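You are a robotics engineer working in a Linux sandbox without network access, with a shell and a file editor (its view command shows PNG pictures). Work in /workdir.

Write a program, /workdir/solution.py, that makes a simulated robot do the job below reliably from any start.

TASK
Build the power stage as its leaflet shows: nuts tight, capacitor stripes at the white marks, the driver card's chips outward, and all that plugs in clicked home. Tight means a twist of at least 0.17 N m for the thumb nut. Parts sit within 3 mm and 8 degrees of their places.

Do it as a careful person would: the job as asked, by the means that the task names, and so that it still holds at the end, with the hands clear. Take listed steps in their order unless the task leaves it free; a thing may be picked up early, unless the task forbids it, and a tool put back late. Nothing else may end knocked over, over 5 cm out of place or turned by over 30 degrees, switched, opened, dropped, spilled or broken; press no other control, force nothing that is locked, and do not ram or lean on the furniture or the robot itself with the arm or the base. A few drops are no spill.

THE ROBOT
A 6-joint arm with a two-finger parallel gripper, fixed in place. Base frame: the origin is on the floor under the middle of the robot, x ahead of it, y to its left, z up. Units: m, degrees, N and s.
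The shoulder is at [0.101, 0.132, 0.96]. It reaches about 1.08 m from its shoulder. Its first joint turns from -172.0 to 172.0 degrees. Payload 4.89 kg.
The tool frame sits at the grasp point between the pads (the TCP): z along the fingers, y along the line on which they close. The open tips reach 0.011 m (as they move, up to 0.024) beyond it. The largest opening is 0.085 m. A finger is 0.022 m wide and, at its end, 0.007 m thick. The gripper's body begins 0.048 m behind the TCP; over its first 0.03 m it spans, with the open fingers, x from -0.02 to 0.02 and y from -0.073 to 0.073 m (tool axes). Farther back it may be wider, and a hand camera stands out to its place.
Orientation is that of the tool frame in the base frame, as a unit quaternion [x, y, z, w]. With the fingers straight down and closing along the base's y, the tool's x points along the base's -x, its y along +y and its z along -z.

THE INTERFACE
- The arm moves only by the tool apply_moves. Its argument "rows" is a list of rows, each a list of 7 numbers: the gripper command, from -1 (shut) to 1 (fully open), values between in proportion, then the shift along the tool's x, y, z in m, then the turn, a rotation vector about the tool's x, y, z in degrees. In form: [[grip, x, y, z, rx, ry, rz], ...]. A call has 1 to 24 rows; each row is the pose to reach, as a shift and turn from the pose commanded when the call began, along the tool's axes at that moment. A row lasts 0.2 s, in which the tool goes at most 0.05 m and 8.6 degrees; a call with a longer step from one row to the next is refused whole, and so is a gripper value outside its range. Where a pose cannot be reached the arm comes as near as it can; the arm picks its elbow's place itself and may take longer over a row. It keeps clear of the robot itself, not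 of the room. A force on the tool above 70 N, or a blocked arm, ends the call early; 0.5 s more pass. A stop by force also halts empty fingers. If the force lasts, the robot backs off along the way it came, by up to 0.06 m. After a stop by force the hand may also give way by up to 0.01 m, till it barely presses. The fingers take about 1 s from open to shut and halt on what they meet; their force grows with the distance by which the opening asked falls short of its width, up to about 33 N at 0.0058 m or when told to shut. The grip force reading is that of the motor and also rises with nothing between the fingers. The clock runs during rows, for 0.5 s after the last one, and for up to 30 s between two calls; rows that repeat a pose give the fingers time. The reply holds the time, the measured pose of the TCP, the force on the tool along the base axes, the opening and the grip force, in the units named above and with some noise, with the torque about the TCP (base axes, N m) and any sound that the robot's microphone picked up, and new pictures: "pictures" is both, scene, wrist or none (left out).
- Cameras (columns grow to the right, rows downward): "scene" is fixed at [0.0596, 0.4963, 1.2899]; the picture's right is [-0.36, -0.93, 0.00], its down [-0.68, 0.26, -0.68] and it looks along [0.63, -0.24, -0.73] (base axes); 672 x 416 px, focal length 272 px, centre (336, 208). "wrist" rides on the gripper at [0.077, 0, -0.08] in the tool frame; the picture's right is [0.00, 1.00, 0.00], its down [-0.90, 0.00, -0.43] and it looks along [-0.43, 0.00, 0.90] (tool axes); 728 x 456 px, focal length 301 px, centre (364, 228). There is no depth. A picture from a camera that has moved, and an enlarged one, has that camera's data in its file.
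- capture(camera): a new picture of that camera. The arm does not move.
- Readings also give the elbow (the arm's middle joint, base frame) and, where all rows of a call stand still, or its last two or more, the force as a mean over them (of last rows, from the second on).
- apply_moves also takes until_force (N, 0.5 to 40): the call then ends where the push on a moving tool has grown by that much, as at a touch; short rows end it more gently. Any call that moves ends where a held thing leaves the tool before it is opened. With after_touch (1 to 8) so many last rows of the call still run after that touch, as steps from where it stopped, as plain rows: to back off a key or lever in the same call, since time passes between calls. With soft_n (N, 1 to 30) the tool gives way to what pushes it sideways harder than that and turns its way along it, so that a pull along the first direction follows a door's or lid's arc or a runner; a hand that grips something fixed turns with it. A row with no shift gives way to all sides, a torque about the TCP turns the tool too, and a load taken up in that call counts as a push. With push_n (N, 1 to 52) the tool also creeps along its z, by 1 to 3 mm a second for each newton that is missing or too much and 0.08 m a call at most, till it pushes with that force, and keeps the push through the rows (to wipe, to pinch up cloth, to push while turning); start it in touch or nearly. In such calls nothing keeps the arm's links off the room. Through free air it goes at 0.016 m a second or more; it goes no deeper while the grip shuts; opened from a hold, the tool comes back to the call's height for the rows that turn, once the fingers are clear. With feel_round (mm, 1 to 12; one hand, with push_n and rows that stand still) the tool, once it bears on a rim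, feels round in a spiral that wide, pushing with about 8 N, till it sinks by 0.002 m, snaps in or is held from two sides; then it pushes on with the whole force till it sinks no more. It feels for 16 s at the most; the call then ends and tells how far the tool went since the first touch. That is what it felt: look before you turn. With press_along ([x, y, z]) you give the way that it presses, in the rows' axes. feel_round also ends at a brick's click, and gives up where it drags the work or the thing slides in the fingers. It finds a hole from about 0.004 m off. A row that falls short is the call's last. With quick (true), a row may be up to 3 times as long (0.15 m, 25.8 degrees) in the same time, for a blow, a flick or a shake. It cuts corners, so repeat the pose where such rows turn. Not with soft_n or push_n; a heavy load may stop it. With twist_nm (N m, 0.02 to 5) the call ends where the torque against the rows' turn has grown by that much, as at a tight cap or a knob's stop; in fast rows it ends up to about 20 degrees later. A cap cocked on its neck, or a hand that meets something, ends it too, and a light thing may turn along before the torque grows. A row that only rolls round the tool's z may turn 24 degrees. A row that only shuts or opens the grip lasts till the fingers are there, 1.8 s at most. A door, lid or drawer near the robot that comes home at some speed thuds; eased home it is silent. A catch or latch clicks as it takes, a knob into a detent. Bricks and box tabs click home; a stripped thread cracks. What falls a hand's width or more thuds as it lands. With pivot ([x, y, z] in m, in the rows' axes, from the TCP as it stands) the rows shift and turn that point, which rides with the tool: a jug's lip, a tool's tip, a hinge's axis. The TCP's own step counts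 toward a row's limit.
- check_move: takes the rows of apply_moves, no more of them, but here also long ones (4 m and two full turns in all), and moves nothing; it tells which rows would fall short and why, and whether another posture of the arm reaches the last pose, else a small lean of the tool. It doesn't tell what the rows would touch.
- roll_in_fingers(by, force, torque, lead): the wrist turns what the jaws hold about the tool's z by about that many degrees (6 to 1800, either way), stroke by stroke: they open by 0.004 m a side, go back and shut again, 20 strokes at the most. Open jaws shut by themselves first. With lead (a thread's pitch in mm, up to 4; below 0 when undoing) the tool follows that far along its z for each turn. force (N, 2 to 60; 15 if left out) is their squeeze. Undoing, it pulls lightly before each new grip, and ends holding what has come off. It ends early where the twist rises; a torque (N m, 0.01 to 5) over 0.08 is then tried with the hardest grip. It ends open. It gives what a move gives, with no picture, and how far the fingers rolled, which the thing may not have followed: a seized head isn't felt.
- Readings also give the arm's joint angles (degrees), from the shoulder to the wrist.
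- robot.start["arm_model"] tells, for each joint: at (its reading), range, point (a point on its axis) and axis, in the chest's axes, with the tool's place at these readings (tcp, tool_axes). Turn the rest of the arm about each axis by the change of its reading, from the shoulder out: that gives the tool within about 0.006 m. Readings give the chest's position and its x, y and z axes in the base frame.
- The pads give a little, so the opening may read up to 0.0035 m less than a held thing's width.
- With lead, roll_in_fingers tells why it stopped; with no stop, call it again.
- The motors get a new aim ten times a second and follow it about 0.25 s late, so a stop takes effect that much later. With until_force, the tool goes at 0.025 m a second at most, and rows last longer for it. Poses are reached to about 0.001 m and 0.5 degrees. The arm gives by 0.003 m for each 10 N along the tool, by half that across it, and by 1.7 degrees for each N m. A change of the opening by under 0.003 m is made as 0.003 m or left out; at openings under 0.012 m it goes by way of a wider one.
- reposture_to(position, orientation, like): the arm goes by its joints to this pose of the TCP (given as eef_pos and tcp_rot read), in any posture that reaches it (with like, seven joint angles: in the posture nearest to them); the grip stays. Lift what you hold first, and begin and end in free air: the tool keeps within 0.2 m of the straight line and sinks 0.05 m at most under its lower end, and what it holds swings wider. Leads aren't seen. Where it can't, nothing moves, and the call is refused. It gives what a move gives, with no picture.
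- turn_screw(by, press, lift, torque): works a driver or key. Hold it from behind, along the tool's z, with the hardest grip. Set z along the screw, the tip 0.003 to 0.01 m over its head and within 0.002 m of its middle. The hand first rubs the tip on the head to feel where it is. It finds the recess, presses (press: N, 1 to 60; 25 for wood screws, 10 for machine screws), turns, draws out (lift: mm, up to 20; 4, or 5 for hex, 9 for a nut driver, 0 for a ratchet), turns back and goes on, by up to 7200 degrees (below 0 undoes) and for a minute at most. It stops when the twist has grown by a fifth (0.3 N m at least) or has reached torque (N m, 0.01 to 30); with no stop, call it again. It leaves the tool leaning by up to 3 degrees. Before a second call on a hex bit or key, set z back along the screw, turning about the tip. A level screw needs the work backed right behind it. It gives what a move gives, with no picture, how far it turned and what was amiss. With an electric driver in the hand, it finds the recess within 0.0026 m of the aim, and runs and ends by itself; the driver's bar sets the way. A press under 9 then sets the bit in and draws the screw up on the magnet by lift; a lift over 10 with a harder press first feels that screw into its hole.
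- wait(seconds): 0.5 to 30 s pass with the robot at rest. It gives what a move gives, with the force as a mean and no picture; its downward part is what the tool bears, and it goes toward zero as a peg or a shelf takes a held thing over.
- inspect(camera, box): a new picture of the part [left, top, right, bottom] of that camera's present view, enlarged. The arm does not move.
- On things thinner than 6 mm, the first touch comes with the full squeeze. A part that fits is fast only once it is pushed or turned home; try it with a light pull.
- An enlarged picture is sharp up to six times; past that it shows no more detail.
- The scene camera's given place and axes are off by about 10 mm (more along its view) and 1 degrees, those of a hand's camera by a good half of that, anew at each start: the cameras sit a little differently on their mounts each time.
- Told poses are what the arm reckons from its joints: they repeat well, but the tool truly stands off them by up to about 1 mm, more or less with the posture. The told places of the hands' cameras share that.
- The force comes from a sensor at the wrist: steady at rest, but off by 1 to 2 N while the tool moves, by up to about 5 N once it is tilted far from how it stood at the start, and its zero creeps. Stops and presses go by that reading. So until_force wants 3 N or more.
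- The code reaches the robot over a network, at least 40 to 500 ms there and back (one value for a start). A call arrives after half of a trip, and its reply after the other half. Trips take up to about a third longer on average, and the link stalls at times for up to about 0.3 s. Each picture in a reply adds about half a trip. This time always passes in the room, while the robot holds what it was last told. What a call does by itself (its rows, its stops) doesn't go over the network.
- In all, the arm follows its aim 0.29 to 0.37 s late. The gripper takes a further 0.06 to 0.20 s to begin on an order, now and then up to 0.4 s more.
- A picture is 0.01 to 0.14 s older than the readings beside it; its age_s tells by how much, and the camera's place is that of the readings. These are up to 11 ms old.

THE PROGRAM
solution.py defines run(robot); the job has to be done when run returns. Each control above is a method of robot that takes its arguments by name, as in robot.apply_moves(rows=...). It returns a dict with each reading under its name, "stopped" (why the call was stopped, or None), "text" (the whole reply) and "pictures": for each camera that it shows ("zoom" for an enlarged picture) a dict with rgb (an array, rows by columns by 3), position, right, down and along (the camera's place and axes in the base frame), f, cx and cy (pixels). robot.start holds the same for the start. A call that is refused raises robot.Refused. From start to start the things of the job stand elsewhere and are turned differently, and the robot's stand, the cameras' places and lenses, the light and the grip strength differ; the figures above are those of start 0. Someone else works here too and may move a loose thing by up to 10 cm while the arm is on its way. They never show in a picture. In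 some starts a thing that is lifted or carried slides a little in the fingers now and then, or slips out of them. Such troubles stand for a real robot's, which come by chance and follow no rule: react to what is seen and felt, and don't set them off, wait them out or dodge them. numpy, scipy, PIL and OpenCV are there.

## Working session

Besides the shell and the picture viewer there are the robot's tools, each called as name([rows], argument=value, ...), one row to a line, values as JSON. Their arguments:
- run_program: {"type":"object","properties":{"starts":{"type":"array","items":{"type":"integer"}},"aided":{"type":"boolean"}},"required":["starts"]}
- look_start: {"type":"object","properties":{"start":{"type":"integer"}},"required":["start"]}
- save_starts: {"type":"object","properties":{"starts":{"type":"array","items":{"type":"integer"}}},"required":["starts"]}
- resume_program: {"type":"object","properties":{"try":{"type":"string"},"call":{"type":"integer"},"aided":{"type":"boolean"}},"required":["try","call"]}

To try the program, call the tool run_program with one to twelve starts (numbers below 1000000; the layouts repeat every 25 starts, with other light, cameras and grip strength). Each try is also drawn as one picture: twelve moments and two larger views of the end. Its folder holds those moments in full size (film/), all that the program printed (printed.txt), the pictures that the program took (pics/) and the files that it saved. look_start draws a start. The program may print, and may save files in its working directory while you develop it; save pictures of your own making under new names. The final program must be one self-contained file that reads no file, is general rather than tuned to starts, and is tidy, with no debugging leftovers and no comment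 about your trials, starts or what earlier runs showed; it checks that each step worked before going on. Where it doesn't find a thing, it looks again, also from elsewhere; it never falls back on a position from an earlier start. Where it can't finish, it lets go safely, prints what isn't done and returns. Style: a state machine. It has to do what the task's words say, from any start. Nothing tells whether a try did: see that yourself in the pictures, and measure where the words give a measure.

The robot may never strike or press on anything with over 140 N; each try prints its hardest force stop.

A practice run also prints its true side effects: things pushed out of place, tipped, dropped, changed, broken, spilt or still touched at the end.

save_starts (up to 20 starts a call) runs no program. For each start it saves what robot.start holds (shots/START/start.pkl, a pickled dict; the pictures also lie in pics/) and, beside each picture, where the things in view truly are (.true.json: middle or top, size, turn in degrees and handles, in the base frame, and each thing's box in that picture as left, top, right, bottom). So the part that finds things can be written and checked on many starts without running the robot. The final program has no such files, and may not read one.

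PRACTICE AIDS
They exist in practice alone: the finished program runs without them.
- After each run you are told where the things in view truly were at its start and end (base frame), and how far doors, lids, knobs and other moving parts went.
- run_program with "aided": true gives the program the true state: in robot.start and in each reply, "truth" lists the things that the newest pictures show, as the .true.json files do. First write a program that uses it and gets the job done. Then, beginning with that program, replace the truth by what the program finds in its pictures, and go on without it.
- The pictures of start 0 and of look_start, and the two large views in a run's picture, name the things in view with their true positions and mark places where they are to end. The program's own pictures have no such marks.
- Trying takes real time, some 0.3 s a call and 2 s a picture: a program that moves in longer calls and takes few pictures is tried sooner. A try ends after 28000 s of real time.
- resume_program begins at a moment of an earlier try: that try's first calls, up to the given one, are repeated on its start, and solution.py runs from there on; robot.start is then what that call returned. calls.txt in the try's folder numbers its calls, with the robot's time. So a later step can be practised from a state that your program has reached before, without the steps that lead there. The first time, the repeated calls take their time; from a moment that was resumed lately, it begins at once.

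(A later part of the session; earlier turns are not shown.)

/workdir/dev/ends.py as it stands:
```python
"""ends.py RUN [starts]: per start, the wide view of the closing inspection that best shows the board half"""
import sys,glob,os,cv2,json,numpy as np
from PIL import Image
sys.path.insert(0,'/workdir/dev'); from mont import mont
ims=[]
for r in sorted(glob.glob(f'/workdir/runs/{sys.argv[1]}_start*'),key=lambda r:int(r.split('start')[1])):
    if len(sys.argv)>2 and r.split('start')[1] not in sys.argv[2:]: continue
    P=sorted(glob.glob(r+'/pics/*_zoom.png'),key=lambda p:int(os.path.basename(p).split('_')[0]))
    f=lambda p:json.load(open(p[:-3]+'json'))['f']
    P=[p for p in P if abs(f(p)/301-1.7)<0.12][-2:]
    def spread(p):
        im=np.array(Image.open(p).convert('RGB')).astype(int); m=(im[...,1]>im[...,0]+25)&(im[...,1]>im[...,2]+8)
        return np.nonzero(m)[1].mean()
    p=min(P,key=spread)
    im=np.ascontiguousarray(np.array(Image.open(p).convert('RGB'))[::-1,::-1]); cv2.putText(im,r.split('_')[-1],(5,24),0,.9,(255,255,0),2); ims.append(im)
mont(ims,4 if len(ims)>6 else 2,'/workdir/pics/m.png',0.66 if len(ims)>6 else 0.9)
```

View /workdir/pics/m066a.png

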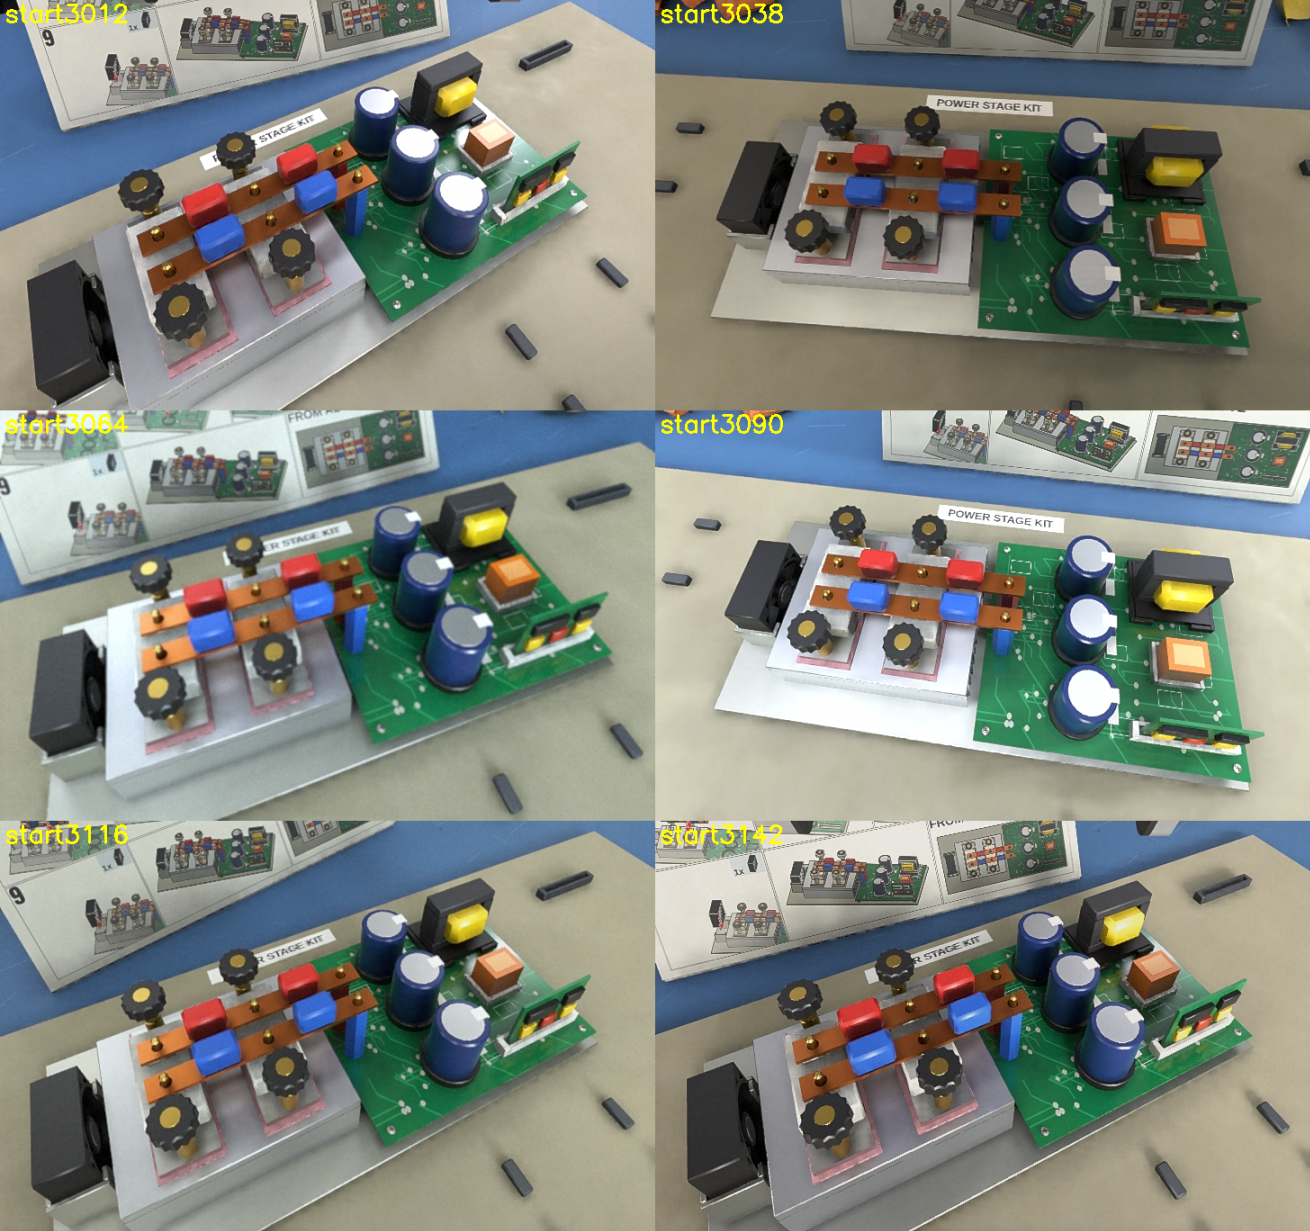

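View /workdir/pics/m066b.png

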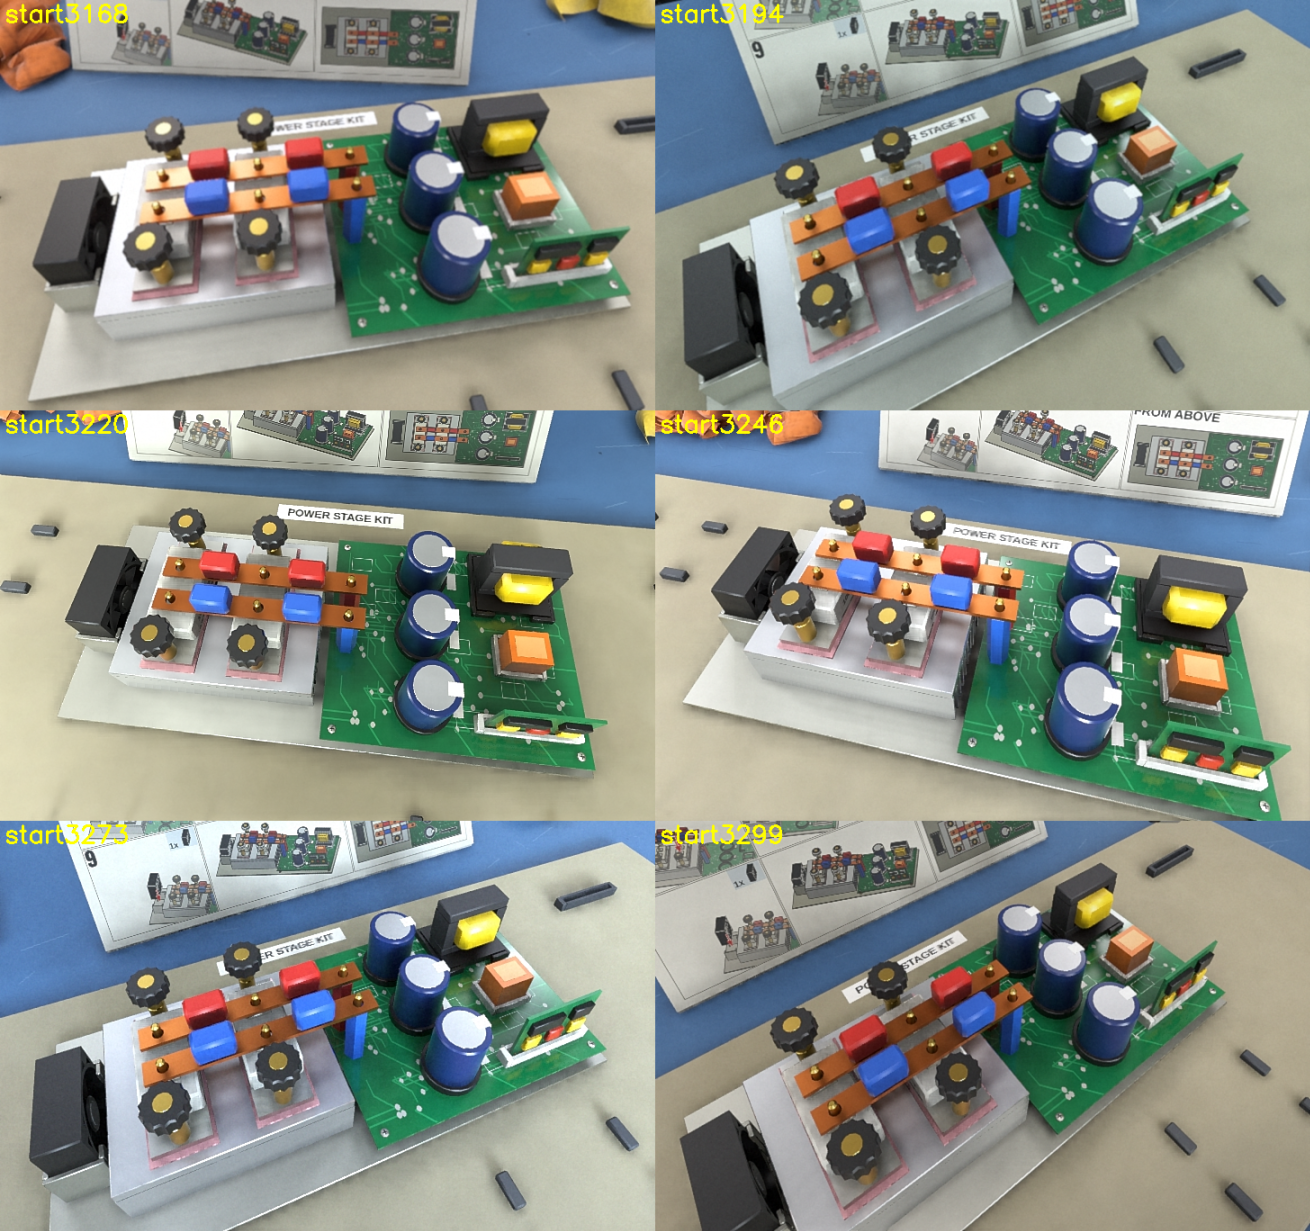

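run_program(starts=[4000,4026,4052,4078,4104,4130,4156,4182,4208,4234,4260,4286], aided=false)

```text
start 4000: the program ran to its end; ended at 1894 s after 566 calls; force stops 0; side effects: none; picture: runs/067_start4000/film.png
truly, at the start (base frame, m): pink insulator plate middle [0.507, 0.762, 0.759], turned -45.0 degrees; white switching module middle [0.404, 0.652, 0.769], turned -41.0 degrees; pink insulator plate middle [0.454, 0.815, 0.759], turned -45.0 degrees; white switching module middle [0.295, 0.697, 0.769], turned -146.0 degrees; small square fan middle [0.348, 0.786, 0.78], turned -37.0 degrees; thumb nut middle [0.411, 0.526, 0.76], turned -86.0 degrees; thumb nut middle [0.479, 0.521, 0.77], turned -45.0 degrees; thumb nut middle [0.514, 0.486, 0.77], turned -45.0 degrees; thumb nut middle [0.569, 0.464, 0.76], turned -121.0 degrees; red bus bar middle [0.663, 0.373, 0.766], turned -45.0 degrees; blue bus bar middle [0.631, 0.341, 0.766], turned -45.0 degrees; striped capacitor middle [0.769, 0.286, 0.768], turned -153.0 degrees; striped capacitor middle [0.765, 0.176, 0.767], turned -60.0 degrees; striped capacitor middle [0.933, 0.233, 0.768], turned 131.0 degrees; main transformer middle [0.909, 0.114, 0.762], turned -132.0 degrees; orange start relay middle [0.882, 0.179, 0.761], turned 39.0 degrees
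truly, at the end (base frame, m): pink insulator plate middle [0.638, 0.575, 0.797], turned -45.0 degrees; white switching module middle [0.596, 0.617, 0.817], turned -45.0 degrees; pink insulator plate middle [0.596, 0.617, 0.797], turned -45.0 degrees; white switching module middle [0.638, 0.575, 0.817], turned -45.0 degrees; small square fan middle [0.554, 0.66, 0.786], turned -45.0 degrees; thumb nut middle [0.609, 0.546, 0.823], turned 127.0 degrees; thumb nut middle [0.666, 0.603, 0.823], turned -55.0 degrees; thumb nut middle [0.624, 0.645, 0.823], turned -163.0 degrees; thumb nut middle [0.567, 0.589, 0.823], turned 138.0 degrees; red bus bar middle [0.646, 0.583, 0.835], turned -45.0 degrees; blue bus bar middle [0.629, 0.566, 0.835], turned -45.0 degrees; striped capacitor middle [0.754, 0.526, 0.793], turned -47.0 degrees; striped capacitor middle [0.686, 0.458, 0.793], turned -46.0 degrees; striped capacitor middle [0.72, 0.492, 0.793], turned -46.0 degrees; main transformer middle [0.803, 0.474, 0.796], turned -45.0 degrees; orange start relay middle [0.763, 0.434, 0.783], turned -45.0 degrees
The power stage is built.

start 4026: the program ran to its end; ended at 2030 s after 573 calls; force stops 0; side effects: none; picture: runs/067_start4026/film.png
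truly, at the start (base frame, m): pink insulator plate middle [0.507, 0.691, 0.759], turned -45.0 degrees; white switching module middle [0.342, 0.571, 0.769], turned -145.0 degrees; pink insulator plate middle [0.454, 0.744, 0.759], turned -45.0 degrees; white switching module middle [0.267, 0.658, 0.769], turned 145.0 degrees; small square fan middle [0.411, 0.818, 0.78], turned -89.0 degrees; thumb nut middle [0.404, 0.496, 0.76], turned -102.0 degrees; thumb nut middle [0.456, 0.455, 0.76], turned -106.0 degrees; thumb nut middle [0.479, 0.385, 0.756], turned -133.0 degrees; thumb nut middle [0.568, 0.405, 0.76], turned 10.0 degrees; red bus bar middle [0.663, 0.302, 0.766], turned -45.0 degrees; blue bus bar middle [0.631, 0.27, 0.766], turned -45.0 degrees; striped capacitor middle [0.698, 0.164, 0.767], turned 119.0 degrees; striped capacitor middle [0.791, 0.146, 0.775], turned -10.0 degrees; striped capacitor middle [0.871, 0.107, 0.768], turned 174.0 degrees; main transformer middle [0.825, 0.252, 0.778], turned -33.0 degrees; orange start relay middle [0.801, 0.064, 0.761], turned -65.0 degrees
truly, at the end (base frame, m): pink insulator plate middle [0.638, 0.504, 0.797], turned -45.0 degrees; white switching module middle [0.638, 0.503, 0.817], turned -45.0 degrees; pink insulator plate middle [0.596, 0.546, 0.797], turned -45.0 degrees; white switching module middle [0.595, 0.546, 0.817], turned -45.0 degrees; small square fan middle [0.553, 0.588, 0.786], turned -45.0 degrees; thumb nut middle [0.61, 0.475, 0.823], turned -116.0 degrees; thumb nut middle [0.624, 0.574, 0.823], turned 81.0 degrees; thumb nut middle [0.567, 0.518, 0.823], turned 128.0 degrees; thumb nut middle [0.666, 0.532, 0.823], turned 67.0 degrees; red bus bar middle [0.646, 0.512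, 0.835], turned 135.0 degrees; blue bus bar middle [0.629, 0.495, 0.835], turned 135.0 degrees; striped capacitor middle [0.687, 0.387, 0.793], turned -46.0 degrees; striped capacitor middle [0.755, 0.455, 0.793], turned -47.0 degrees; striped capacitor middle [0.721, 0.421, 0.793], turned -47.0 degrees; main transformer middle [0.803, 0.403, 0.796], turned 135.0 degrees; orange start relay middle [0.764, 0.364, 0.783], turned -45.0 degrees
LIFT: the part slipped in the fingers
The module does not show where it should.
The module is not where it was.
ALIGN: the part slipped in the fingers
The power stage is built.

start 4052: the program ran to its end; ended at 1890 s after 593 calls; force stops 0; side effects: none; picture: runs/067_start4052/film.png
truly, at the start (base frame, m): pink insulator plate middle [0.436, 0.691, 0.759], turned -45.0 degrees; white switching module middle [0.344, 0.557, 0.769], turned -58.0 degrees; pink insulator plate middle [0.383, 0.744, 0.759], turned -45.0 degrees; white switching module middle [0.246, 0.626, 0.769], turned 27.0 degrees; small square fan middle [0.253, 0.724, 0.78], turned 180.0 degrees; thumb nut middle [0.343, 0.435, 0.755], turned -110.0 degrees; thumb nut middle [0.408, 0.45, 0.77], turned -45.0 degrees; thumb nut middle [0.443, 0.415, 0.77], turned -45.0 degrees; thumb nut middle [0.557, 0.343, 0.762], turned -80.0 degrees; red bus bar middle [0.634, 0.25, 0.762], turned -48.0 degrees; blue bus bar middle [0.56, 0.27, 0.766], turned -45.0 degrees; striped capacitor middle [0.631, 0.175, 0.768], turned -159.0 degrees; striped capacitor middle [0.773, 0.134, 0.768], turned 123.0 degrees; striped capacitor middle [0.877, 0.079, 0.758], turned -51.0 degrees; main transformer middle [0.727, 0.24, 0.772], turned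 -50.0 degrees; orange start relay middle [0.73, 0.095, 0.761], turned -132.0 degrees
truly, at the end (base frame, m): pink insulator plate middle [0.567, 0.504, 0.797], turned -45.0 degrees; white switching module middle [0.567, 0.503, 0.817], turned 135.0 degrees; pink insulator plate middle [0.525, 0.546, 0.797], turned -45.0 degrees; white switching module middle [0.525, 0.546, 0.817], turned 135.0 degrees; small square fan middle [0.483, 0.589, 0.786], turned -44.0 degrees; thumb nut middle [0.539, 0.475, 0.823], turned 11.0 degrees; thumb nut middle [0.553, 0.574, 0.823], turned 107.0 degrees; thumb nut middle [0.596, 0.532, 0.823], turned -82.0 degrees; thumb nut middle [0.497, 0.518, 0.823], turned 161.0 degrees; red bus bar middle [0.576, 0.512, 0.835], turned 135.0 degrees; blue bus bar middle [0.559, 0.495, 0.835], turned 135.0 degrees; striped capacitor middle [0.65, 0.421, 0.793], turned -47.0 degrees; striped capacitor middle [0.617, 0.387, 0.793], turned -45.0 degrees; striped capacitor middle [0.684, 0.455, 0.793], turned -46.0 degrees; main transformer middle [0.733, 0.403, 0.796], turned 135.0 degrees; orange start relay middle [0.693, 0.363, 0.783], turned -45.0 degrees
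The power stage is built.

start 4078: the program ran to its end; ended at 2146 s after 671 calls; force stops 0; side effects: none; picture: runs/067_start4078/film.png
truly, at the start (base frame, m): pink insulator plate middle [0.472, 0.797, 0.759], turned -45.0 degrees; white switching module middle [0.369, 0.687, 0.769], turned -41.0 degrees; pink insulator plate middle [0.419, 0.85, 0.759], turned -45.0 degrees; white switching module middle [0.269, 0.725, 0.769], turned -2.0 degrees; small square fan middle [0.295, 0.841, 0.78], turned -133.0 degrees; thumb nut middle [0.408, 0.6, 0.76], turned -94.0 degrees; thumb nut middle [0.443, 0.556, 0.77], turned -45.0 degrees; thumb nut middle [0.479, 0.521, 0.77], turned -45.0 degrees; thumb nut middle [0.515, 0.446, 0.76], turned -28.0 degrees; red bus bar middle [0.627, 0.408, 0.766], turned -45.0 degrees; blue bus bar middle [0.595, 0.376, 0.766], turned -45.0 degrees; striped capacitor middle [0.688, 0.294, 0.768], turned -16.0 degrees; striped capacitor middle [0.827, 0.212, 0.768], turned 86.0 degrees; striped capacitor middle [0.898, 0.264, 0.768], turned 124.0 degrees; main transformer middle [0.799, 0.409, 0.772], turned 139.0 degrees; orange start relay middle [0.957, 0.27, 0.756], turned 125.0 degrees
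truly, at the end (base frame, m): pink insulator plate middle [0.603, 0.61, 0.797], turned -45.0 degrees; white switching module middle [0.561, 0.652, 0.817], turned -45.0 degrees; pink insulator plate middle [0.561, 0.653, 0.797], turned 135.0 degrees; white switching module middle [0.603, 0.609, 0.817], turned 135.0 degrees; small square fan middle [0.518, 0.694, 0.786], turned -45.0 degrees; thumb nut middle [0.575, 0.581, 0.823], turned 156.0 degrees; thumb nut middle [0.631, 0.638, 0.823], turned 151.0 degrees; thumb nut middle [0.589, 0.68, 0.823], turned -56.0 degrees; thumb nut middle [0.532, 0.624, 0.823], turned 157.0 degrees; red bus bar middle [0.611, 0.618, 0.835], turned -45.0 degrees; blue bus bar middle [0.594, 0.601, 0.835], turned -45.0 degrees; striped capacitor middle [0.686, 0.527, 0.793], turned -46.0 degrees; striped capacitor middle [0.72, 0.561, 0.793], turned -46.0 degrees; striped capacitor middle [0.652, 0.493, 0.793], turned -46.0 degrees; main transformer middle [0.768, 0.509, 0.796], turned 135.0 degrees; orange start relay middle [0.729, 0.47, 0.783], turned -45.0 degrees
ALIGN: the part slipped in the fingers
SET_DOWN: the part slipped in the fingers
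The power stage is built.

start 4104: the program ran to its end; ended at 2268 s after 677 calls; force stops 0; side effects: none; picture: runs/067_start4104/film.png
truly, at the start (base frame, m): pink insulator plate middle [0.401, 0.726, 0.759], turned -45.0 degrees; white switching module middle [0.298, 0.617, 0.769], turned -41.0 degrees; pink insulator plate middle [0.348, 0.779, 0.759], turned -45.0 degrees; white switching module middle [0.249, 0.666, 0.769], turned -51.0 degrees; small square fan middle [0.159, 0.771, 0.752], turned -13.0 degrees; thumb nut middle [0.378, 0.634, 0.76], turned 89.0 degrees; thumb nut middle [0.372, 0.486, 0.77], turned -45.0 degrees; thumb nut middle [0.424, 0.457, 0.76], turned -144.0 degrees; thumb nut middle [0.408, 0.396, 0.759], turned -151.0 degrees; red bus bar middle [0.556, 0.338, 0.766], turned -45.0 degrees; blue bus bar middle [0.525, 0.306, 0.766], turned -45.0 degrees; striped capacitor middle [0.684, 0.29, 0.768], turned -89.0 degrees; striped capacitor middle [0.684, 0.181, 0.775], turned -10.0 degrees; striped capacitor middle [0.752, 0.126, 0.768], turned -125.0 degrees; main transformer middle [0.793, 0.079, 0.767], turned 168.0 degrees; orange start relay middle [0.828, 0.217, 0.761], turned 169.0 degrees
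truly, at the end (base frame, m): pink insulator plate middle [0.532, 0.539, 0.797], turned -45.0 degrees; white switching module middle [0.49, 0.582, 0.817], turned -45.0 degrees; pink insulator plate middle [0.489, 0.582, 0.797], turned -45.0 degrees; white switching module middle [0.532, 0.54, 0.817], turned 135.0 degrees; small square fan middle [0.448, 0.624, 0.786], turned -45.0 degrees; thumb nut middle [0.518, 0.61, 0.823], turned 72.0 degrees; thumb nut middle [0.56, 0.568, 0.823], turned 136.0 degrees; thumb nut middle [0.504, 0.511, 0.823], turned 127.0 degrees; thumb nut middle [0.461, 0.553, 0.823], turned 110.0 degrees; red bus bar middle [0.54, 0.548, 0.835], turned -45.0 degrees; blue bus bar middle [0.523, 0.531, 0.835], turned -45.0 degrees; striped capacitor middle [0.615, 0.457, 0.793], turned -46.0 degrees; striped capacitor middle [0.648, 0.49, 0.793], turned -46.0 degrees; striped capacitor middle [0.581, 0.423, 0.793], turned -44.0 degrees; main transformer middle [0.697, 0.439, 0.796], turned -45.0 degrees; orange start relay middle [0.658, 0.399, 0.783], turned 136.0 degrees
ALIGN: the part slipped in the fingers
ALIGN: the part slipped in the fingers
ALIGN: the part slipped in the fingers
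ALIGN: the part slipped in the fingers
The power stage is built.

start 4130: the program ran to its end; ended at 2031 s after 626 calls; force stops 0; side effects: none; picture: runs/067_start4130/film.png
truly, at the start (base frame, m): pink insulator plate middle [0.472, 0.655, 0.759], turned -45.0 degrees; white switching module middle [0.362, 0.511, 0.769], turned -91.0 degrees; pink insulator plate middle [0.419, 0.709, 0.759], turned -45.0 degrees; white switching module middle [0.343, 0.626, 0.769], turned -60.0 degrees; small square fan middle [0.243, 0.675, 0.77], turned -47.0 degrees; thumb nut middle [0.408, 0.45, 0.77], turned -45.0 degrees; thumb nut middle [0.476, 0.436, 0.76], turned 120.0 degrees; thumb nut middle [0.505, 0.397, 0.76], turned 134.0 degrees; thumb nut middle [0.544, 0.329, 0.76], turned -112.0 degrees; red bus bar middle [0.627, 0.267, 0.766], turned -45.0 degrees; blue bus bar middle [0.578, 0.22, 0.759], turned 119.0 degrees; striped capacitor middle [0.743, 0.207, 0.767], turned 161.0 degrees; striped capacitor middle [0.803, 0.172, 0.767], turned 127.0 degrees; striped capacitor middle [0.926, 0.162, 0.767], turned 76.0 degrees; main transformer middle [0.841, 0.002, 0.762], turned -144.0 degrees; orange start relay middle [0.844, 0.078, 0.761], turned 140.0 degrees
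truly, at the end (base frame, m): pink insulator plate middle [0.56, 0.511, 0.797], turned -44.0 degrees; white switching module middle [0.602, 0.469, 0.817], turned -45.0 degrees; pink insulator plate middle [0.602, 0.468, 0.797], turned -45.0 degrees; white switching module middle [0.561, 0.511, 0.817], turned 135.0 degrees; small square fan middle [0.519, 0.553, 0.786], turned 135.0 degrees; thumb nut middle [0.631, 0.497, 0.823], turned -34.0 degrees; thumb nut middle [0.575, 0.44, 0.823], turned 30.0 degrees; thumb nut middle [0.532, 0.482, 0.823], turned 106.0 degrees; thumb nut middle [0.589, 0.539, 0.823], turned 96.0 degrees; red bus bar middle [0.611, 0.477, 0.835], turned 135.0 degrees; blue bus bar middle [0.594, 0.46, 0.835], turned -45.0 degrees; striped capacitor middle [0.686, 0.386, 0.793], turned -46.0 degrees; striped capacitor middle [0.72, 0.42, 0.793], turned -47.0 degrees; striped capacitor middle [0.652, 0.352, 0.793], turned -47.0 degrees; main transformer middle [0.768, 0.368, 0.796], turned 135.0 degrees; orange start relay middle [0.729, 0.328, 0.783], turned 135.0 degrees
SET_DOWN: the part slipped in the fingers
ALIGN: the part slipped in the fingers
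The power stage is built.

start 4156: the program ran to its end; ended at 2417 s after 823 calls; force stops 0; side effects: none; picture: runs/067_start4156/film.png
truly, at the start (base frame, m): pink insulator plate middle [0.436, 0.691, 0.759], turned -45.0 degrees; white switching module middle [0.334, 0.581, 0.769], turned -41.0 degrees; pink insulator plate middle [0.383, 0.744, 0.759], turned -45.0 degrees; white switching module middle [0.284, 0.631, 0.769], turned -51.0 degrees; small square fan middle [0.222, 0.726, 0.777], turned -166.0 degrees; thumb nut middle [0.378, 0.535, 0.76], turned 175.0 degrees; thumb nut middle [0.425, 0.477, 0.76], turned -91.0 degrees; thumb nut middle [0.443, 0.415, 0.77], turned -45.0 degrees; thumb nut middle [0.493, 0.383, 0.76], turned -106.0 degrees; red bus bar middle [0.592, 0.302, 0.766], turned -45.0 degrees; blue bus bar middle [0.52, 0.262, 0.756], turned -83.0 degrees; striped capacitor middle [0.627, 0.102, 0.758], turned -127.0 degrees; striped capacitor middle [0.72, 0.146, 0.775], turned -10.0 degrees; striped capacitor middle [0.844, 0.041, 0.758], turned -79.0 degrees; main transformer middle [0.774, 0.275, 0.772], turned 15.0 degrees; orange start relay middle [0.73, 0.205, 0.761], turned 138.0 degrees
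truly, at the end (base frame, m): pink insulator plate middle [0.568, 0.504, 0.797], turned -45.0 degrees; white switching module middle [0.567, 0.504, 0.817], turned -45.0 degrees; pink insulator plate middle [0.525, 0.545, 0.797], turned -45.0 degrees; white switching module middle [0.525, 0.546, 0.817], turned 135.0 degrees; small square fan middle [0.483, 0.589, 0.786], turned -45.0 degrees; thumb nut middle [0.496, 0.518, 0.823], turned -174.0 degrees; thumb nut middle [0.553, 0.574, 0.823], turned 115.0 degrees; thumb nut middle [0.595, 0.532, 0.823], turned -53.0 degrees; thumb nut middle [0.539, 0.475, 0.823], turned -50.0 degrees; red bus bar middle [0.575, 0.512, 0.835], turned -45.0 degrees; blue bus bar middle [0.558, 0.495, 0.835], turned -45.0 degrees; striped capacitor middle [0.65, 0.421, 0.793], turned -46.0 degrees; striped capacitor middle [0.684, 0.455, 0.793], turned -47.0 degrees; striped capacitor middle [0.616, 0.387, 0.793], turned -47.0 degrees; main transformer middle [0.732, 0.403, 0.796], turned 135.0 degrees; orange start relay middle [0.693, 0.363, 0.783], turned -45.0 degrees
ALIGN: the part slipped in the fingers
ALIGN: the part slipped in the fingers
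The power stage is built.

start 4182: the program ran to its end; ended at 2390 s after 777 calls; force stops 0; side effects: none; picture: runs/067_start4182/film.png
truly, at the start (base frame, m): pink insulator plate middle [0.33, 0.797, 0.759], turned -45.0 degrees; white switching module middle [0.203, 0.665, 0.769], turned -24.0 degrees; pink insulator plate middle [0.277, 0.85, 0.759], turned -45.0 degrees; white switching module middle [0.092, 0.751, 0.769], turned 113.0 degrees; small square fan middle [0.165, 0.842, 0.78], turned -149.0 degrees; thumb nut middle [0.23, 0.569, 0.759], turned -175.0 degrees; thumb nut middle [0.302, 0.556, 0.77], turned -45.0 degrees; thumb nut middle [0.344, 0.534, 0.76], turned -70.0 degrees; thumb nut middle [0.325, 0.481, 0.76], turned 49.0 degrees; red bus bar middle [0.486, 0.408, 0.766], turned -45.0 degrees; blue bus bar middle [0.454, 0.376, 0.766], turned -45.0 degrees; striped capacitor middle [0.569, 0.329, 0.768], turned -156.0 degrees; striped capacitor middle [0.617, 0.294, 0.768], turned 141.0 degrees; striped capacitor middle [0.702, 0.224, 0.768], turned 10.0 degrees; main transformer middle [0.536, 0.222, 0.768], turned 57.0 degrees; orange start relay middle [0.769, 0.474, 0.761], turned -24.0 degrees
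truly, at the end (base frame, m): pink insulator plate middle [0.46, 0.61, 0.797], turned -45.0 degrees; white switching module middle [0.418, 0.652, 0.817], turned -45.0 degrees; pink insulator plate middle [0.418, 0.653, 0.797], turned 135.0 degrees; white switching module middle [0.461, 0.61, 0.817], turned 135.0 degrees; small square fan middle [0.376, 0.694, 0.786], turned -45.0 degrees; thumb nut middle [0.432, 0.581, 0.823], turned 128.0 degrees; thumb nut middle [0.489, 0.638, 0.823], turned -144.0 degrees; thumb nut middle [0.447, 0.68, 0.823], turned -80.0 degrees; thumb nut middle [0.39, 0.624, 0.823], turned -31.0 degrees; red bus bar middle [0.469, 0.618, 0.835], turned -45.0 degrees; blue bus bar middle [0.452, 0.601, 0.835], turned -45.0 degrees; striped capacitor middle [0.509, 0.493, 0.793], turned -46.0 degrees; striped capacitor middle [0.543, 0.527, 0.793], turned -46.0 degrees; striped capacitor middle [0.577, 0.56, 0.793], turned -46.0 degrees; main transformer middle [0.626, 0.509, 0.796], turned 135.0 degrees; orange start relay middle [0.586, 0.469, 0.783], turned -45.0 degrees
ALIGN: the part slipped in the fingers
SET_DOWN: the part slipped in the fingers
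ALIGN: the part slipped in the fingers
LIFT: the part slipped in the fingers
ALIGN: the part slipped in the fingers
ALIGN: the part slipped in the fingers
ALIGN: the part slipped in the fingers
The power stage is built.

start 4208: the program ran to its end; ended at 1997 s after 587 calls; force stops 0; side effects: none; picture: runs/067_start4208/film.png
truly, at the start (base frame, m): pink insulator plate middle [0.472, 0.797, 0.759], turned -45.0 degrees; white switching module middle [0.369, 0.687, 0.769], turned -41.0 degrees; pink insulator plate middle [0.419, 0.85, 0.759], turned -45.0 degrees; white switching module middle [0.32, 0.737, 0.769], turned -51.0 degrees; small square fan middle [0.298, 0.812, 0.78], turned -99.0 degrees; thumb nut middle [0.374, 0.591, 0.76], turned -106.0 degrees; thumb nut middle [0.456, 0.582, 0.76], turned -169.0 degrees; thumb nut middle [0.479, 0.521, 0.77], turned -45.0 degrees; thumb nut middle [0.527, 0.455, 0.76], turned -124.0 degrees; red bus bar middle [0.627, 0.408, 0.766], turned -45.0 degrees; blue bus bar middle [0.595, 0.376, 0.766], turned -45.0 degrees; striped capacitor middle [0.826, 0.457, 0.768], turned 77.0 degrees; striped capacitor middle [0.88, 0.362, 0.768], turned -12.0 degrees; striped capacitor middle [0.925, 0.319, 0.768], turned 180.0 degrees; main transformer middle [0.839, 0.121, 0.762], turned -18.0 degrees; orange start relay middle [0.898, 0.207, 0.756], turned 63.0 degrees
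truly, at the end (base frame, m): pink insulator plate middle [0.603, 0.61, 0.797], turned -45.0 degrees; white switching module middle [0.603, 0.61, 0.817], turned -45.0 degrees; pink insulator plate middle [0.56, 0.651, 0.797], turned 135.0 degrees; white switching module middle [0.56, 0.652, 0.817], turned 135.0 degrees; small square fan middle [0.518, 0.694, 0.786], turned 135.0 degrees; thumb nut middle [0.574, 0.581, 0.823], turned 132.0 degrees; thumb nut middle [0.588, 0.68, 0.823], turned -160.0 degrees; thumb nut middle [0.631, 0.638, 0.823], turned -173.0 degrees; thumb nut middle [0.532, 0.623, 0.823], turned 137.0 degrees; red bus bar middle [0.611, 0.618, 0.835], turned -45.0 degrees; blue bus bar middle [0.594, 0.601, 0.835], turned -45.0 degrees; striped capacitor middle [0.719, 0.561, 0.793], turned -45.0 degrees; striped capacitor middle [0.651, 0.493, 0.793], turned -45.0 degrees; striped capacitor middle [0.685, 0.527, 0.793], turned -46.0 degrees; main transformer middle [0.768, 0.509, 0.796], turned -45.0 degrees; orange start relay middle [0.729, 0.47, 0.783], turned -46.0 degrees
The power stage is built.

start 4234: the program ran to its end; ended at 2245 s after 702 calls; force stops 0; side effects: none; picture: runs/067_start4234/film.png
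truly, at the start (base frame, m): pink insulator plate middle [0.868, -0.189, 0.759], turned -135.0 degrees; white switching module middle [0.758, -0.086, 0.769], turned -131.0 degrees; pink insulator plate middle [0.921, -0.136, 0.759], turned -135.0 degrees; white switching module middle [0.808, -0.037, 0.769], turned -141.0 degrees; small square fan middle [0.892, -0.03, 0.78], turned -127.0 degrees; thumb nut middle [0.663, -0.098, 0.76], turned 102.0 degrees; thumb nut middle [0.631, -0.128, 0.76], turned 13.0 degrees; thumb nut middle [0.573, -0.176, 0.76], turned -40.0 degrees; thumb nut middle [0.557, -0.231, 0.77], turned -135.0 degrees; red bus bar middle [0.479, -0.344, 0.766], turned -135.0 degrees; blue bus bar middle [0.46, -0.282, 0.757], turned 62.0 degrees; striped capacitor middle [0.363, -0.394, 0.768], turned 3.0 degrees; striped capacitor middle [0.372, -0.467, 0.768], turned -49.0 degrees; striped capacitor middle [0.306, -0.479, 0.768], turned -12.0 degrees; main transformer middle [0.488, -0.53, 0.772], turned 49.0 degrees; orange start relay middle [0.504, -0.714, 0.751], turned 57.0 degrees
truly, at the end (base frame, m): pink insulator plate middle [0.681, -0.32, 0.797], turned 45.0 degrees; white switching module middle [0.68, -0.32, 0.817], turned 45.0 degrees; pink insulator plate middle [0.722, -0.278, 0.797], turned 45.0 degrees; white switching module middle [0.723, -0.277, 0.817], turned 45.0 degrees; small square fan middle [0.765, -0.234, 0.786], turned 45.0 degrees; thumb nut middle [0.694, -0.249, 0.823], turned 13.0 degrees; thumb nut middle [0.652, -0.291, 0.823], turned -71.0 degrees; thumb nut middle [0.751, -0.305, 0.823], turned 114.0 degrees; thumb nut middle [0.709, -0.348, 0.823], turned 77.0 degrees; red bus bar middle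 [0.689, -0.328, 0.835], turned 44.0 degrees; blue bus bar middle [0.672, -0.311, 0.835], turned 45.0 degrees; striped capacitor middle [0.598, -0.402, 0.793], turned -136.0 degrees; striped capacitor middle [0.632, -0.436, 0.793], turned -136.0 degrees; striped capacitor middle [0.563, -0.368, 0.793], turned -138.0 degrees; main transformer middle [0.58, -0.485, 0.796], turned 45.0 degrees; orange start relay middle [0.54, -0.446, 0.783], turned -136.0 degrees
ALIGN: the part slipped in the fingers
ALIGN: the part slipped in the fingers
SET_DOWN: the part slipped in the fingers
ALIGN: the part slipped in the fingers
The power stage is built.

start 4260: the program ran to its end; ended at 2026 s after 636 calls; force stops 0; side effects: none; picture: runs/067_start4260/film.png
truly, at the start (base frame, m): pink insulator plate middle [0.507, 0.762, 0.759], turned -45.0 degrees; white switching module middle [0.404, 0.652, 0.769], turned -41.0 degrees; pink insulator plate middle [0.454, 0.815, 0.759], turned -45.0 degrees; white switching module middle [0.314, 0.683, 0.769], turned 177.0 degrees; small square fan middle [0.348, 0.786, 0.78], turned -37.0 degrees; thumb nut middle [0.418, 0.582, 0.76], turned 10.0 degrees; thumb nut middle [0.479, 0.521, 0.77], turned -45.0 degrees; thumb nut middle [0.514, 0.486, 0.77], turned -45.0 degrees; thumb nut middle [0.553, 0.434, 0.76], turned 54.0 degrees; red bus bar middle [0.662, 0.373, 0.766], turned -45.0 degrees; blue bus bar middle [0.631, 0.341, 0.766], turned -45.0 degrees; striped capacitor middle [0.744, 0.299, 0.767], turned -117.0 degrees; striped capacitor middle [0.789, 0.188, 0.767], turned 163.0 degrees; striped capacitor middle [0.832, 0.139, 0.767], turned 145.0 degrees; main transformer middle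 [0.801, 0.338, 0.772], turned -30.0 degrees; orange start relay middle [0.959, 0.234, 0.761], turned 71.0 degrees
truly, at the end (base frame, m): pink insulator plate middle [0.637, 0.574, 0.797], turned -45.0 degrees; white switching module middle [0.594, 0.616, 0.817], turned -45.0 degrees; pink insulator plate middle [0.594, 0.616, 0.797], turned -45.0 degrees; white switching module middle [0.637, 0.573, 0.817], turned -45.0 degrees; small square fan middle [0.552, 0.658, 0.786], turned -44.0 degrees; thumb nut middle [0.609, 0.545, 0.823], turned -78.0 degrees; thumb nut middle [0.665, 0.602, 0.823], turned 141.0 degrees; thumb nut middle [0.623, 0.644, 0.823], turned -35.0 degrees; thumb nut middle [0.566, 0.587, 0.823], turned 115.0 degrees; red bus bar middle [0.645, 0.582, 0.835], turned 135.0 degrees; blue bus bar middle [0.628, 0.565, 0.835], turned -44.0 degrees; striped capacitor middle [0.686, 0.457, 0.793], turned -46.0 degrees; striped capacitor middle [0.754, 0.525, 0.793], turned -45.0 degrees; striped capacitor middle [0.72, 0.491, 0.793], turned -45.0 degrees; main transformer middle [0.803, 0.473, 0.796], turned 135.0 degrees; orange start relay middle [0.763, 0.434, 0.783], turned 135.0 degrees
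ALIGN: the part slipped in the fingers
INSERT: the nut does not go in
INSERT: the nut does not go in
INSERT: the nut does not go in
The chassis has shifted.
The power stage is built.

start 4286: the program ran to its end; ended at 1856 s after 568 calls; force stops 0; side effects: none; picture: runs/067_start4286/film.png
truly, at the start (base frame, m): pink insulator plate middle [0.436, 0.832, 0.759], turned -45.0 degrees; white switching module middle [0.334, 0.723, 0.769], turned -41.0 degrees; pink insulator plate middle [0.383, 0.885, 0.759], turned -45.0 degrees; white switching module middle [0.259, 0.85, 0.769], turned 175.0 degrees; small square fan middle [0.199, 0.776, 0.78], turned 107.0 degrees; thumb nut middle [0.363, 0.582, 0.76], turned 75.0 degrees; thumb nut middle [0.408, 0.592, 0.77], turned -45.0 degrees; thumb nut middle [0.443, 0.556, 0.77], turned -45.0 degrees; thumb nut middle [0.469, 0.468, 0.758], turned -93.0 degrees; red bus bar middle [0.592, 0.443, 0.766], turned -45.0 degrees; blue bus bar middle [0.56, 0.412, 0.766], turned -45.0 degrees; striped capacitor middle [0.689, 0.354, 0.767], turned 101.0 degrees; striped capacitor middle [0.823, 0.376, 0.767], turned -179.0 degrees; striped capacitor middle [0.872, 0.316, 0.767], turned -168.0 degrees; main transformer middle [0.838, 0.196, 0.762], turned 57.0 degrees; orange start relay middle [0.865, 0.503, 0.761], turned 172.0 degrees
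truly, at the end (base frame, m): pink insulator plate middle [0.567, 0.645, 0.797], turned -45.0 degrees; white switching module middle [0.567, 0.644, 0.817], turned 135.0 degrees; pink insulator plate middle [0.524, 0.687, 0.797], turned 135.0 degrees; white switching module middle [0.524, 0.687, 0.817], turned -46.0 degrees; small square fan middle [0.482, 0.73, 0.786], turned 135.0 degrees; thumb nut middle [0.496, 0.659, 0.823], turned -80.0 degrees; thumb nut middle [0.553, 0.716, 0.823], turned -39.0 degrees; thumb nut middle [0.595, 0.673, 0.823], turned 136.0 degrees; thumb nut middle [0.538, 0.617, 0.823], turned 152.0 degrees; red bus bar middle [0.575, 0.653, 0.835], turned -45.0 degrees; blue bus bar middle [0.558, 0.636, 0.835], turned -45.0 degrees; striped capacitor middle [0.649, 0.562, 0.793], turned -45.0 degrees; striped capacitor middle [0.683, 0.596, 0.793], turned -46.0 degrees; striped capacitor middle [0.616, 0.528, 0.793], turned -45.0 degrees; main transformer middle [0.732, 0.544, 0.796], turned -45.0 degrees; orange start relay middle [0.693, 0.505, 0.783], turned -45.0 degrees
The power stage is built.
```

```bash
cd /workdir && python3 dev/ends.py 067 4000 4026 4052 4078 4104 4130 && cp pics/m.png pics/m067a.png && python3 dev/ends.py 067 4156 4182 4208 4234 4260 4286 && cp pics/m.png pics/m067b.png; ls runs/067_start4260; grep -n "roll_in" runs/067_start4260/calls.txt | head -30; for r in runs/066_start* runs/067_start*; do echo $r $(grep -c slipped $r/printed.txt) $(grep -v slipped $r/printed.txt | tr '\n' '|'); done
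```

```text
calls.txt
film
film.png
pics
printed.txt
solution.py
154:154 392.2 s roll_in_fingers
156:156 447.6 s roll_in_fingers
158:158 506.5 s roll_in_fingers
160:160 521.5 s roll_in_fingers
187:187 624.0 s roll_in_fingers
189:189 679.9 s roll_in_fingers
191:191 738.2 s roll_in_fingers
193:193 753.4 s roll_in_fingers
220:220 861.1 s roll_in_fingers
222:222 918.2 s roll_in_fingers
224:224 975.5 s roll_in_fingers
226:226 990.5 s roll_in_fingers
312:312 1223.0 s roll_in_fingers
314:314 1280.3 s roll_in_fingers
316:316 1338.8 s roll_in_fingers
318:318 1354.1 s roll_in_fingers
runs/066_start3012 0 The power stage is built.|
runs/066_start3038 0 The power stage is built.|
runs/066_start3064 1 The relay does not show where it should.|The relay is not where it was.|The power stage is built.|
runs/066_start3090 0 The power stage is built.|
runs/066_start3116 1 The power stage is built.|
runs/066_start3142 1 GRASP: the fingers did not close on the plate|GRASP: the fingers did not close on the plate|The power stage is built.|
runs/066_start3168 2 The module does not show where it should.|The module is not where it was.|The power stage is built.|
runs/066_start3194 2 The power stage is built.|
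runs/066_start3220 0 The power stage is built.|
runs/066_start3246 0 INSERT: the fan does not go in|The power stage is built.|
runs/066_start3273 0 The power stage is built.|
runs/066_start3299 0 The power stage is built.|
runs/067_start4000 0 The power stage is built.|
runs/067_start4026 2 The module does not show where it should.|The module is not where it was.|The power stage is built.|
runs/067_start4052 0 The power stage is built.|
runs/067_start4078 2 The power stage is built.|
runs/067_start4104 4 The power stage is built.|
runs/067_start4130 2 The power stage is built.|
runs/067_start4156 2 The power stage is built.|
runs/067_start4182 7 The power stage is built.|
runs/067_start4208 0 The power stage is built.|
runs/067_start4234 4 The power stage is built.|
runs/067_start4260 1 INSERT: the nut does not go in|INSERT: the nut does not go in|INSERT: the nut does not go in|The chassis has shifted.|The power stage is built.|
runs/067_start4286 0 The power stage is built.|
```

View /workdir/pics/m067a.png

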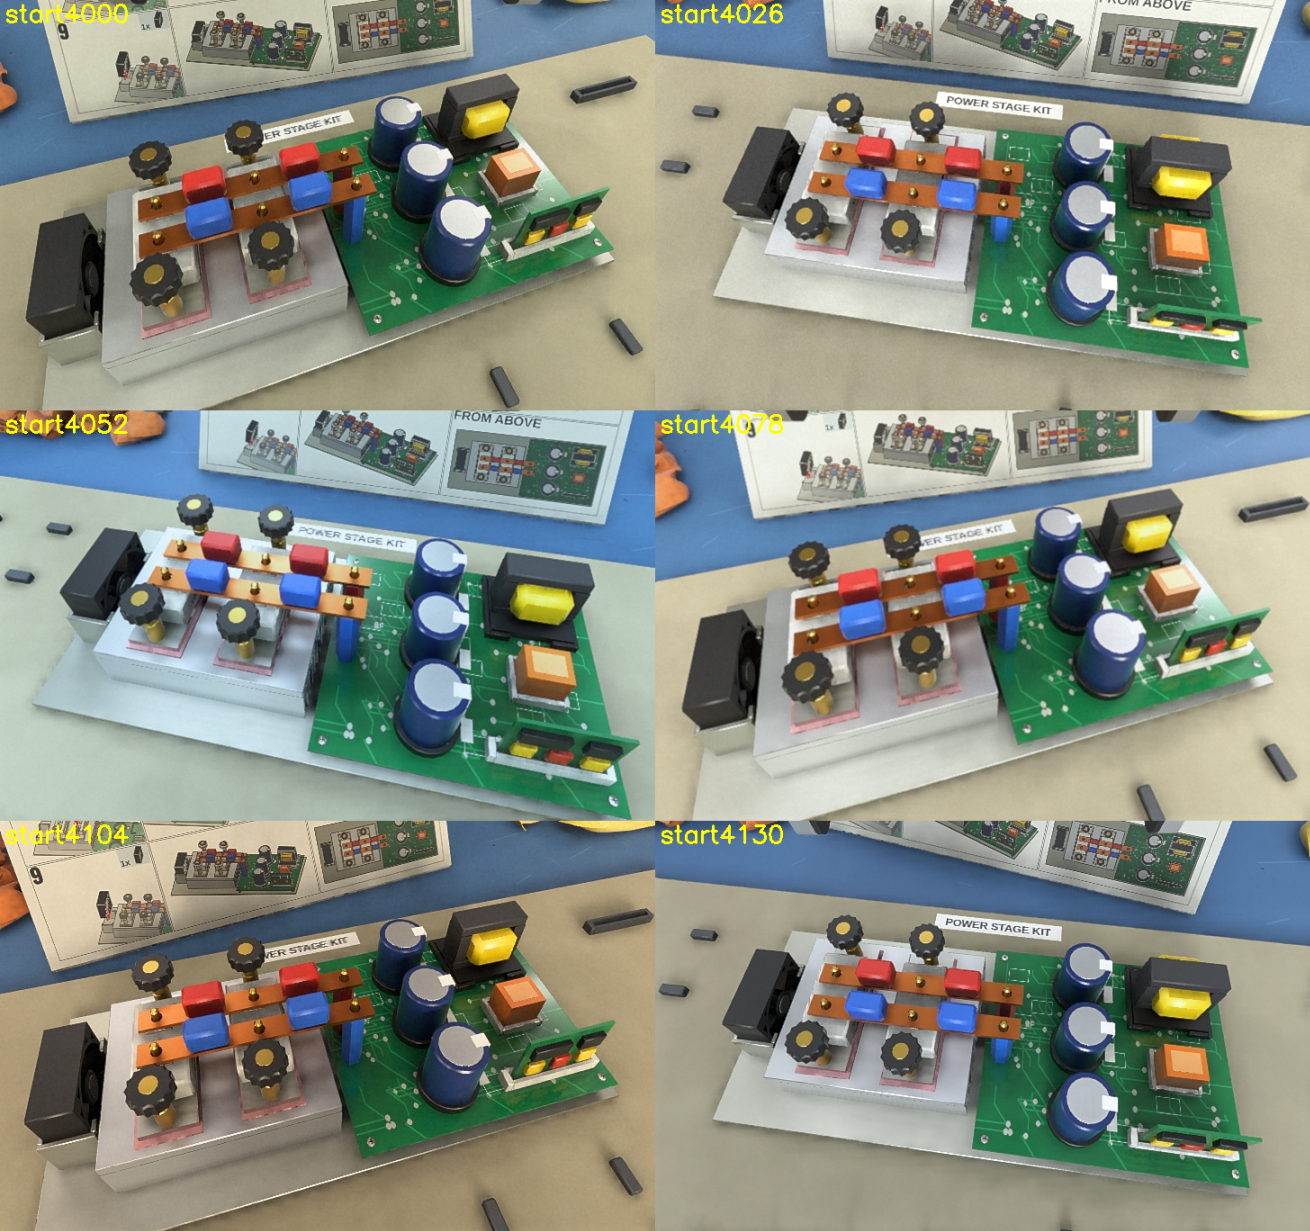

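View /workdir/pics/m067b.png

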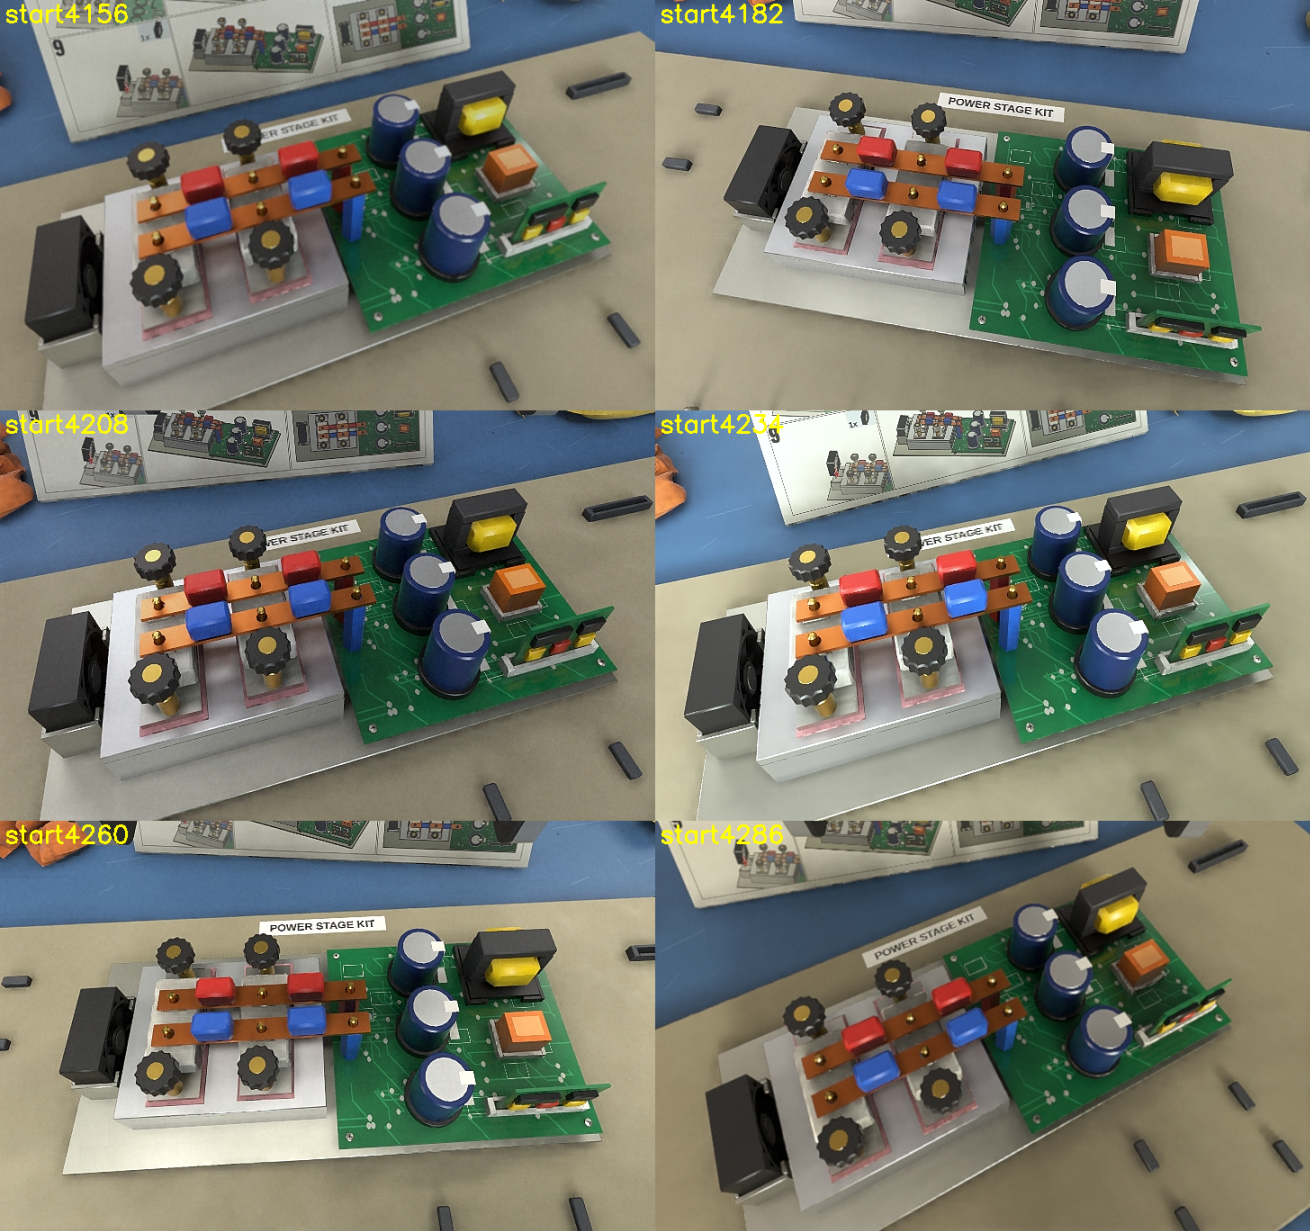

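```bash
cd /workdir && cmp solution.py runs/067_start4260/solution.py && cmp solution.py runs/066_start3012/solution.py && echo same && grep -nE "^(import|from) " solution.py; grep -nE "\bopen\(|truth|pickle|np\.load|imread|imwrite" solution.py; grep -n -i "torque" solution.py | head -20
```

```text
same
3:from copy import copy
4:from dataclasses import dataclass
5:from enum import Enum, auto
6:from functools import cached_property, lru_cache, partial
8:import numpy as np
9:import cv2
10:from scipy import ndimage, optimize
11:from scipy.spatial import ConvexHull, cKDTree
12:from scipy.spatial.transform import Rotation
1716:NUT_TORQUE = 0.24
2088:            arm.note(self.robot.roll_in_fingers(by=720, force=25, torque=NUT_TORQUE, lead=0.7))
2089:            if "torque" in (arm.reply["stopped"] or ""):
```

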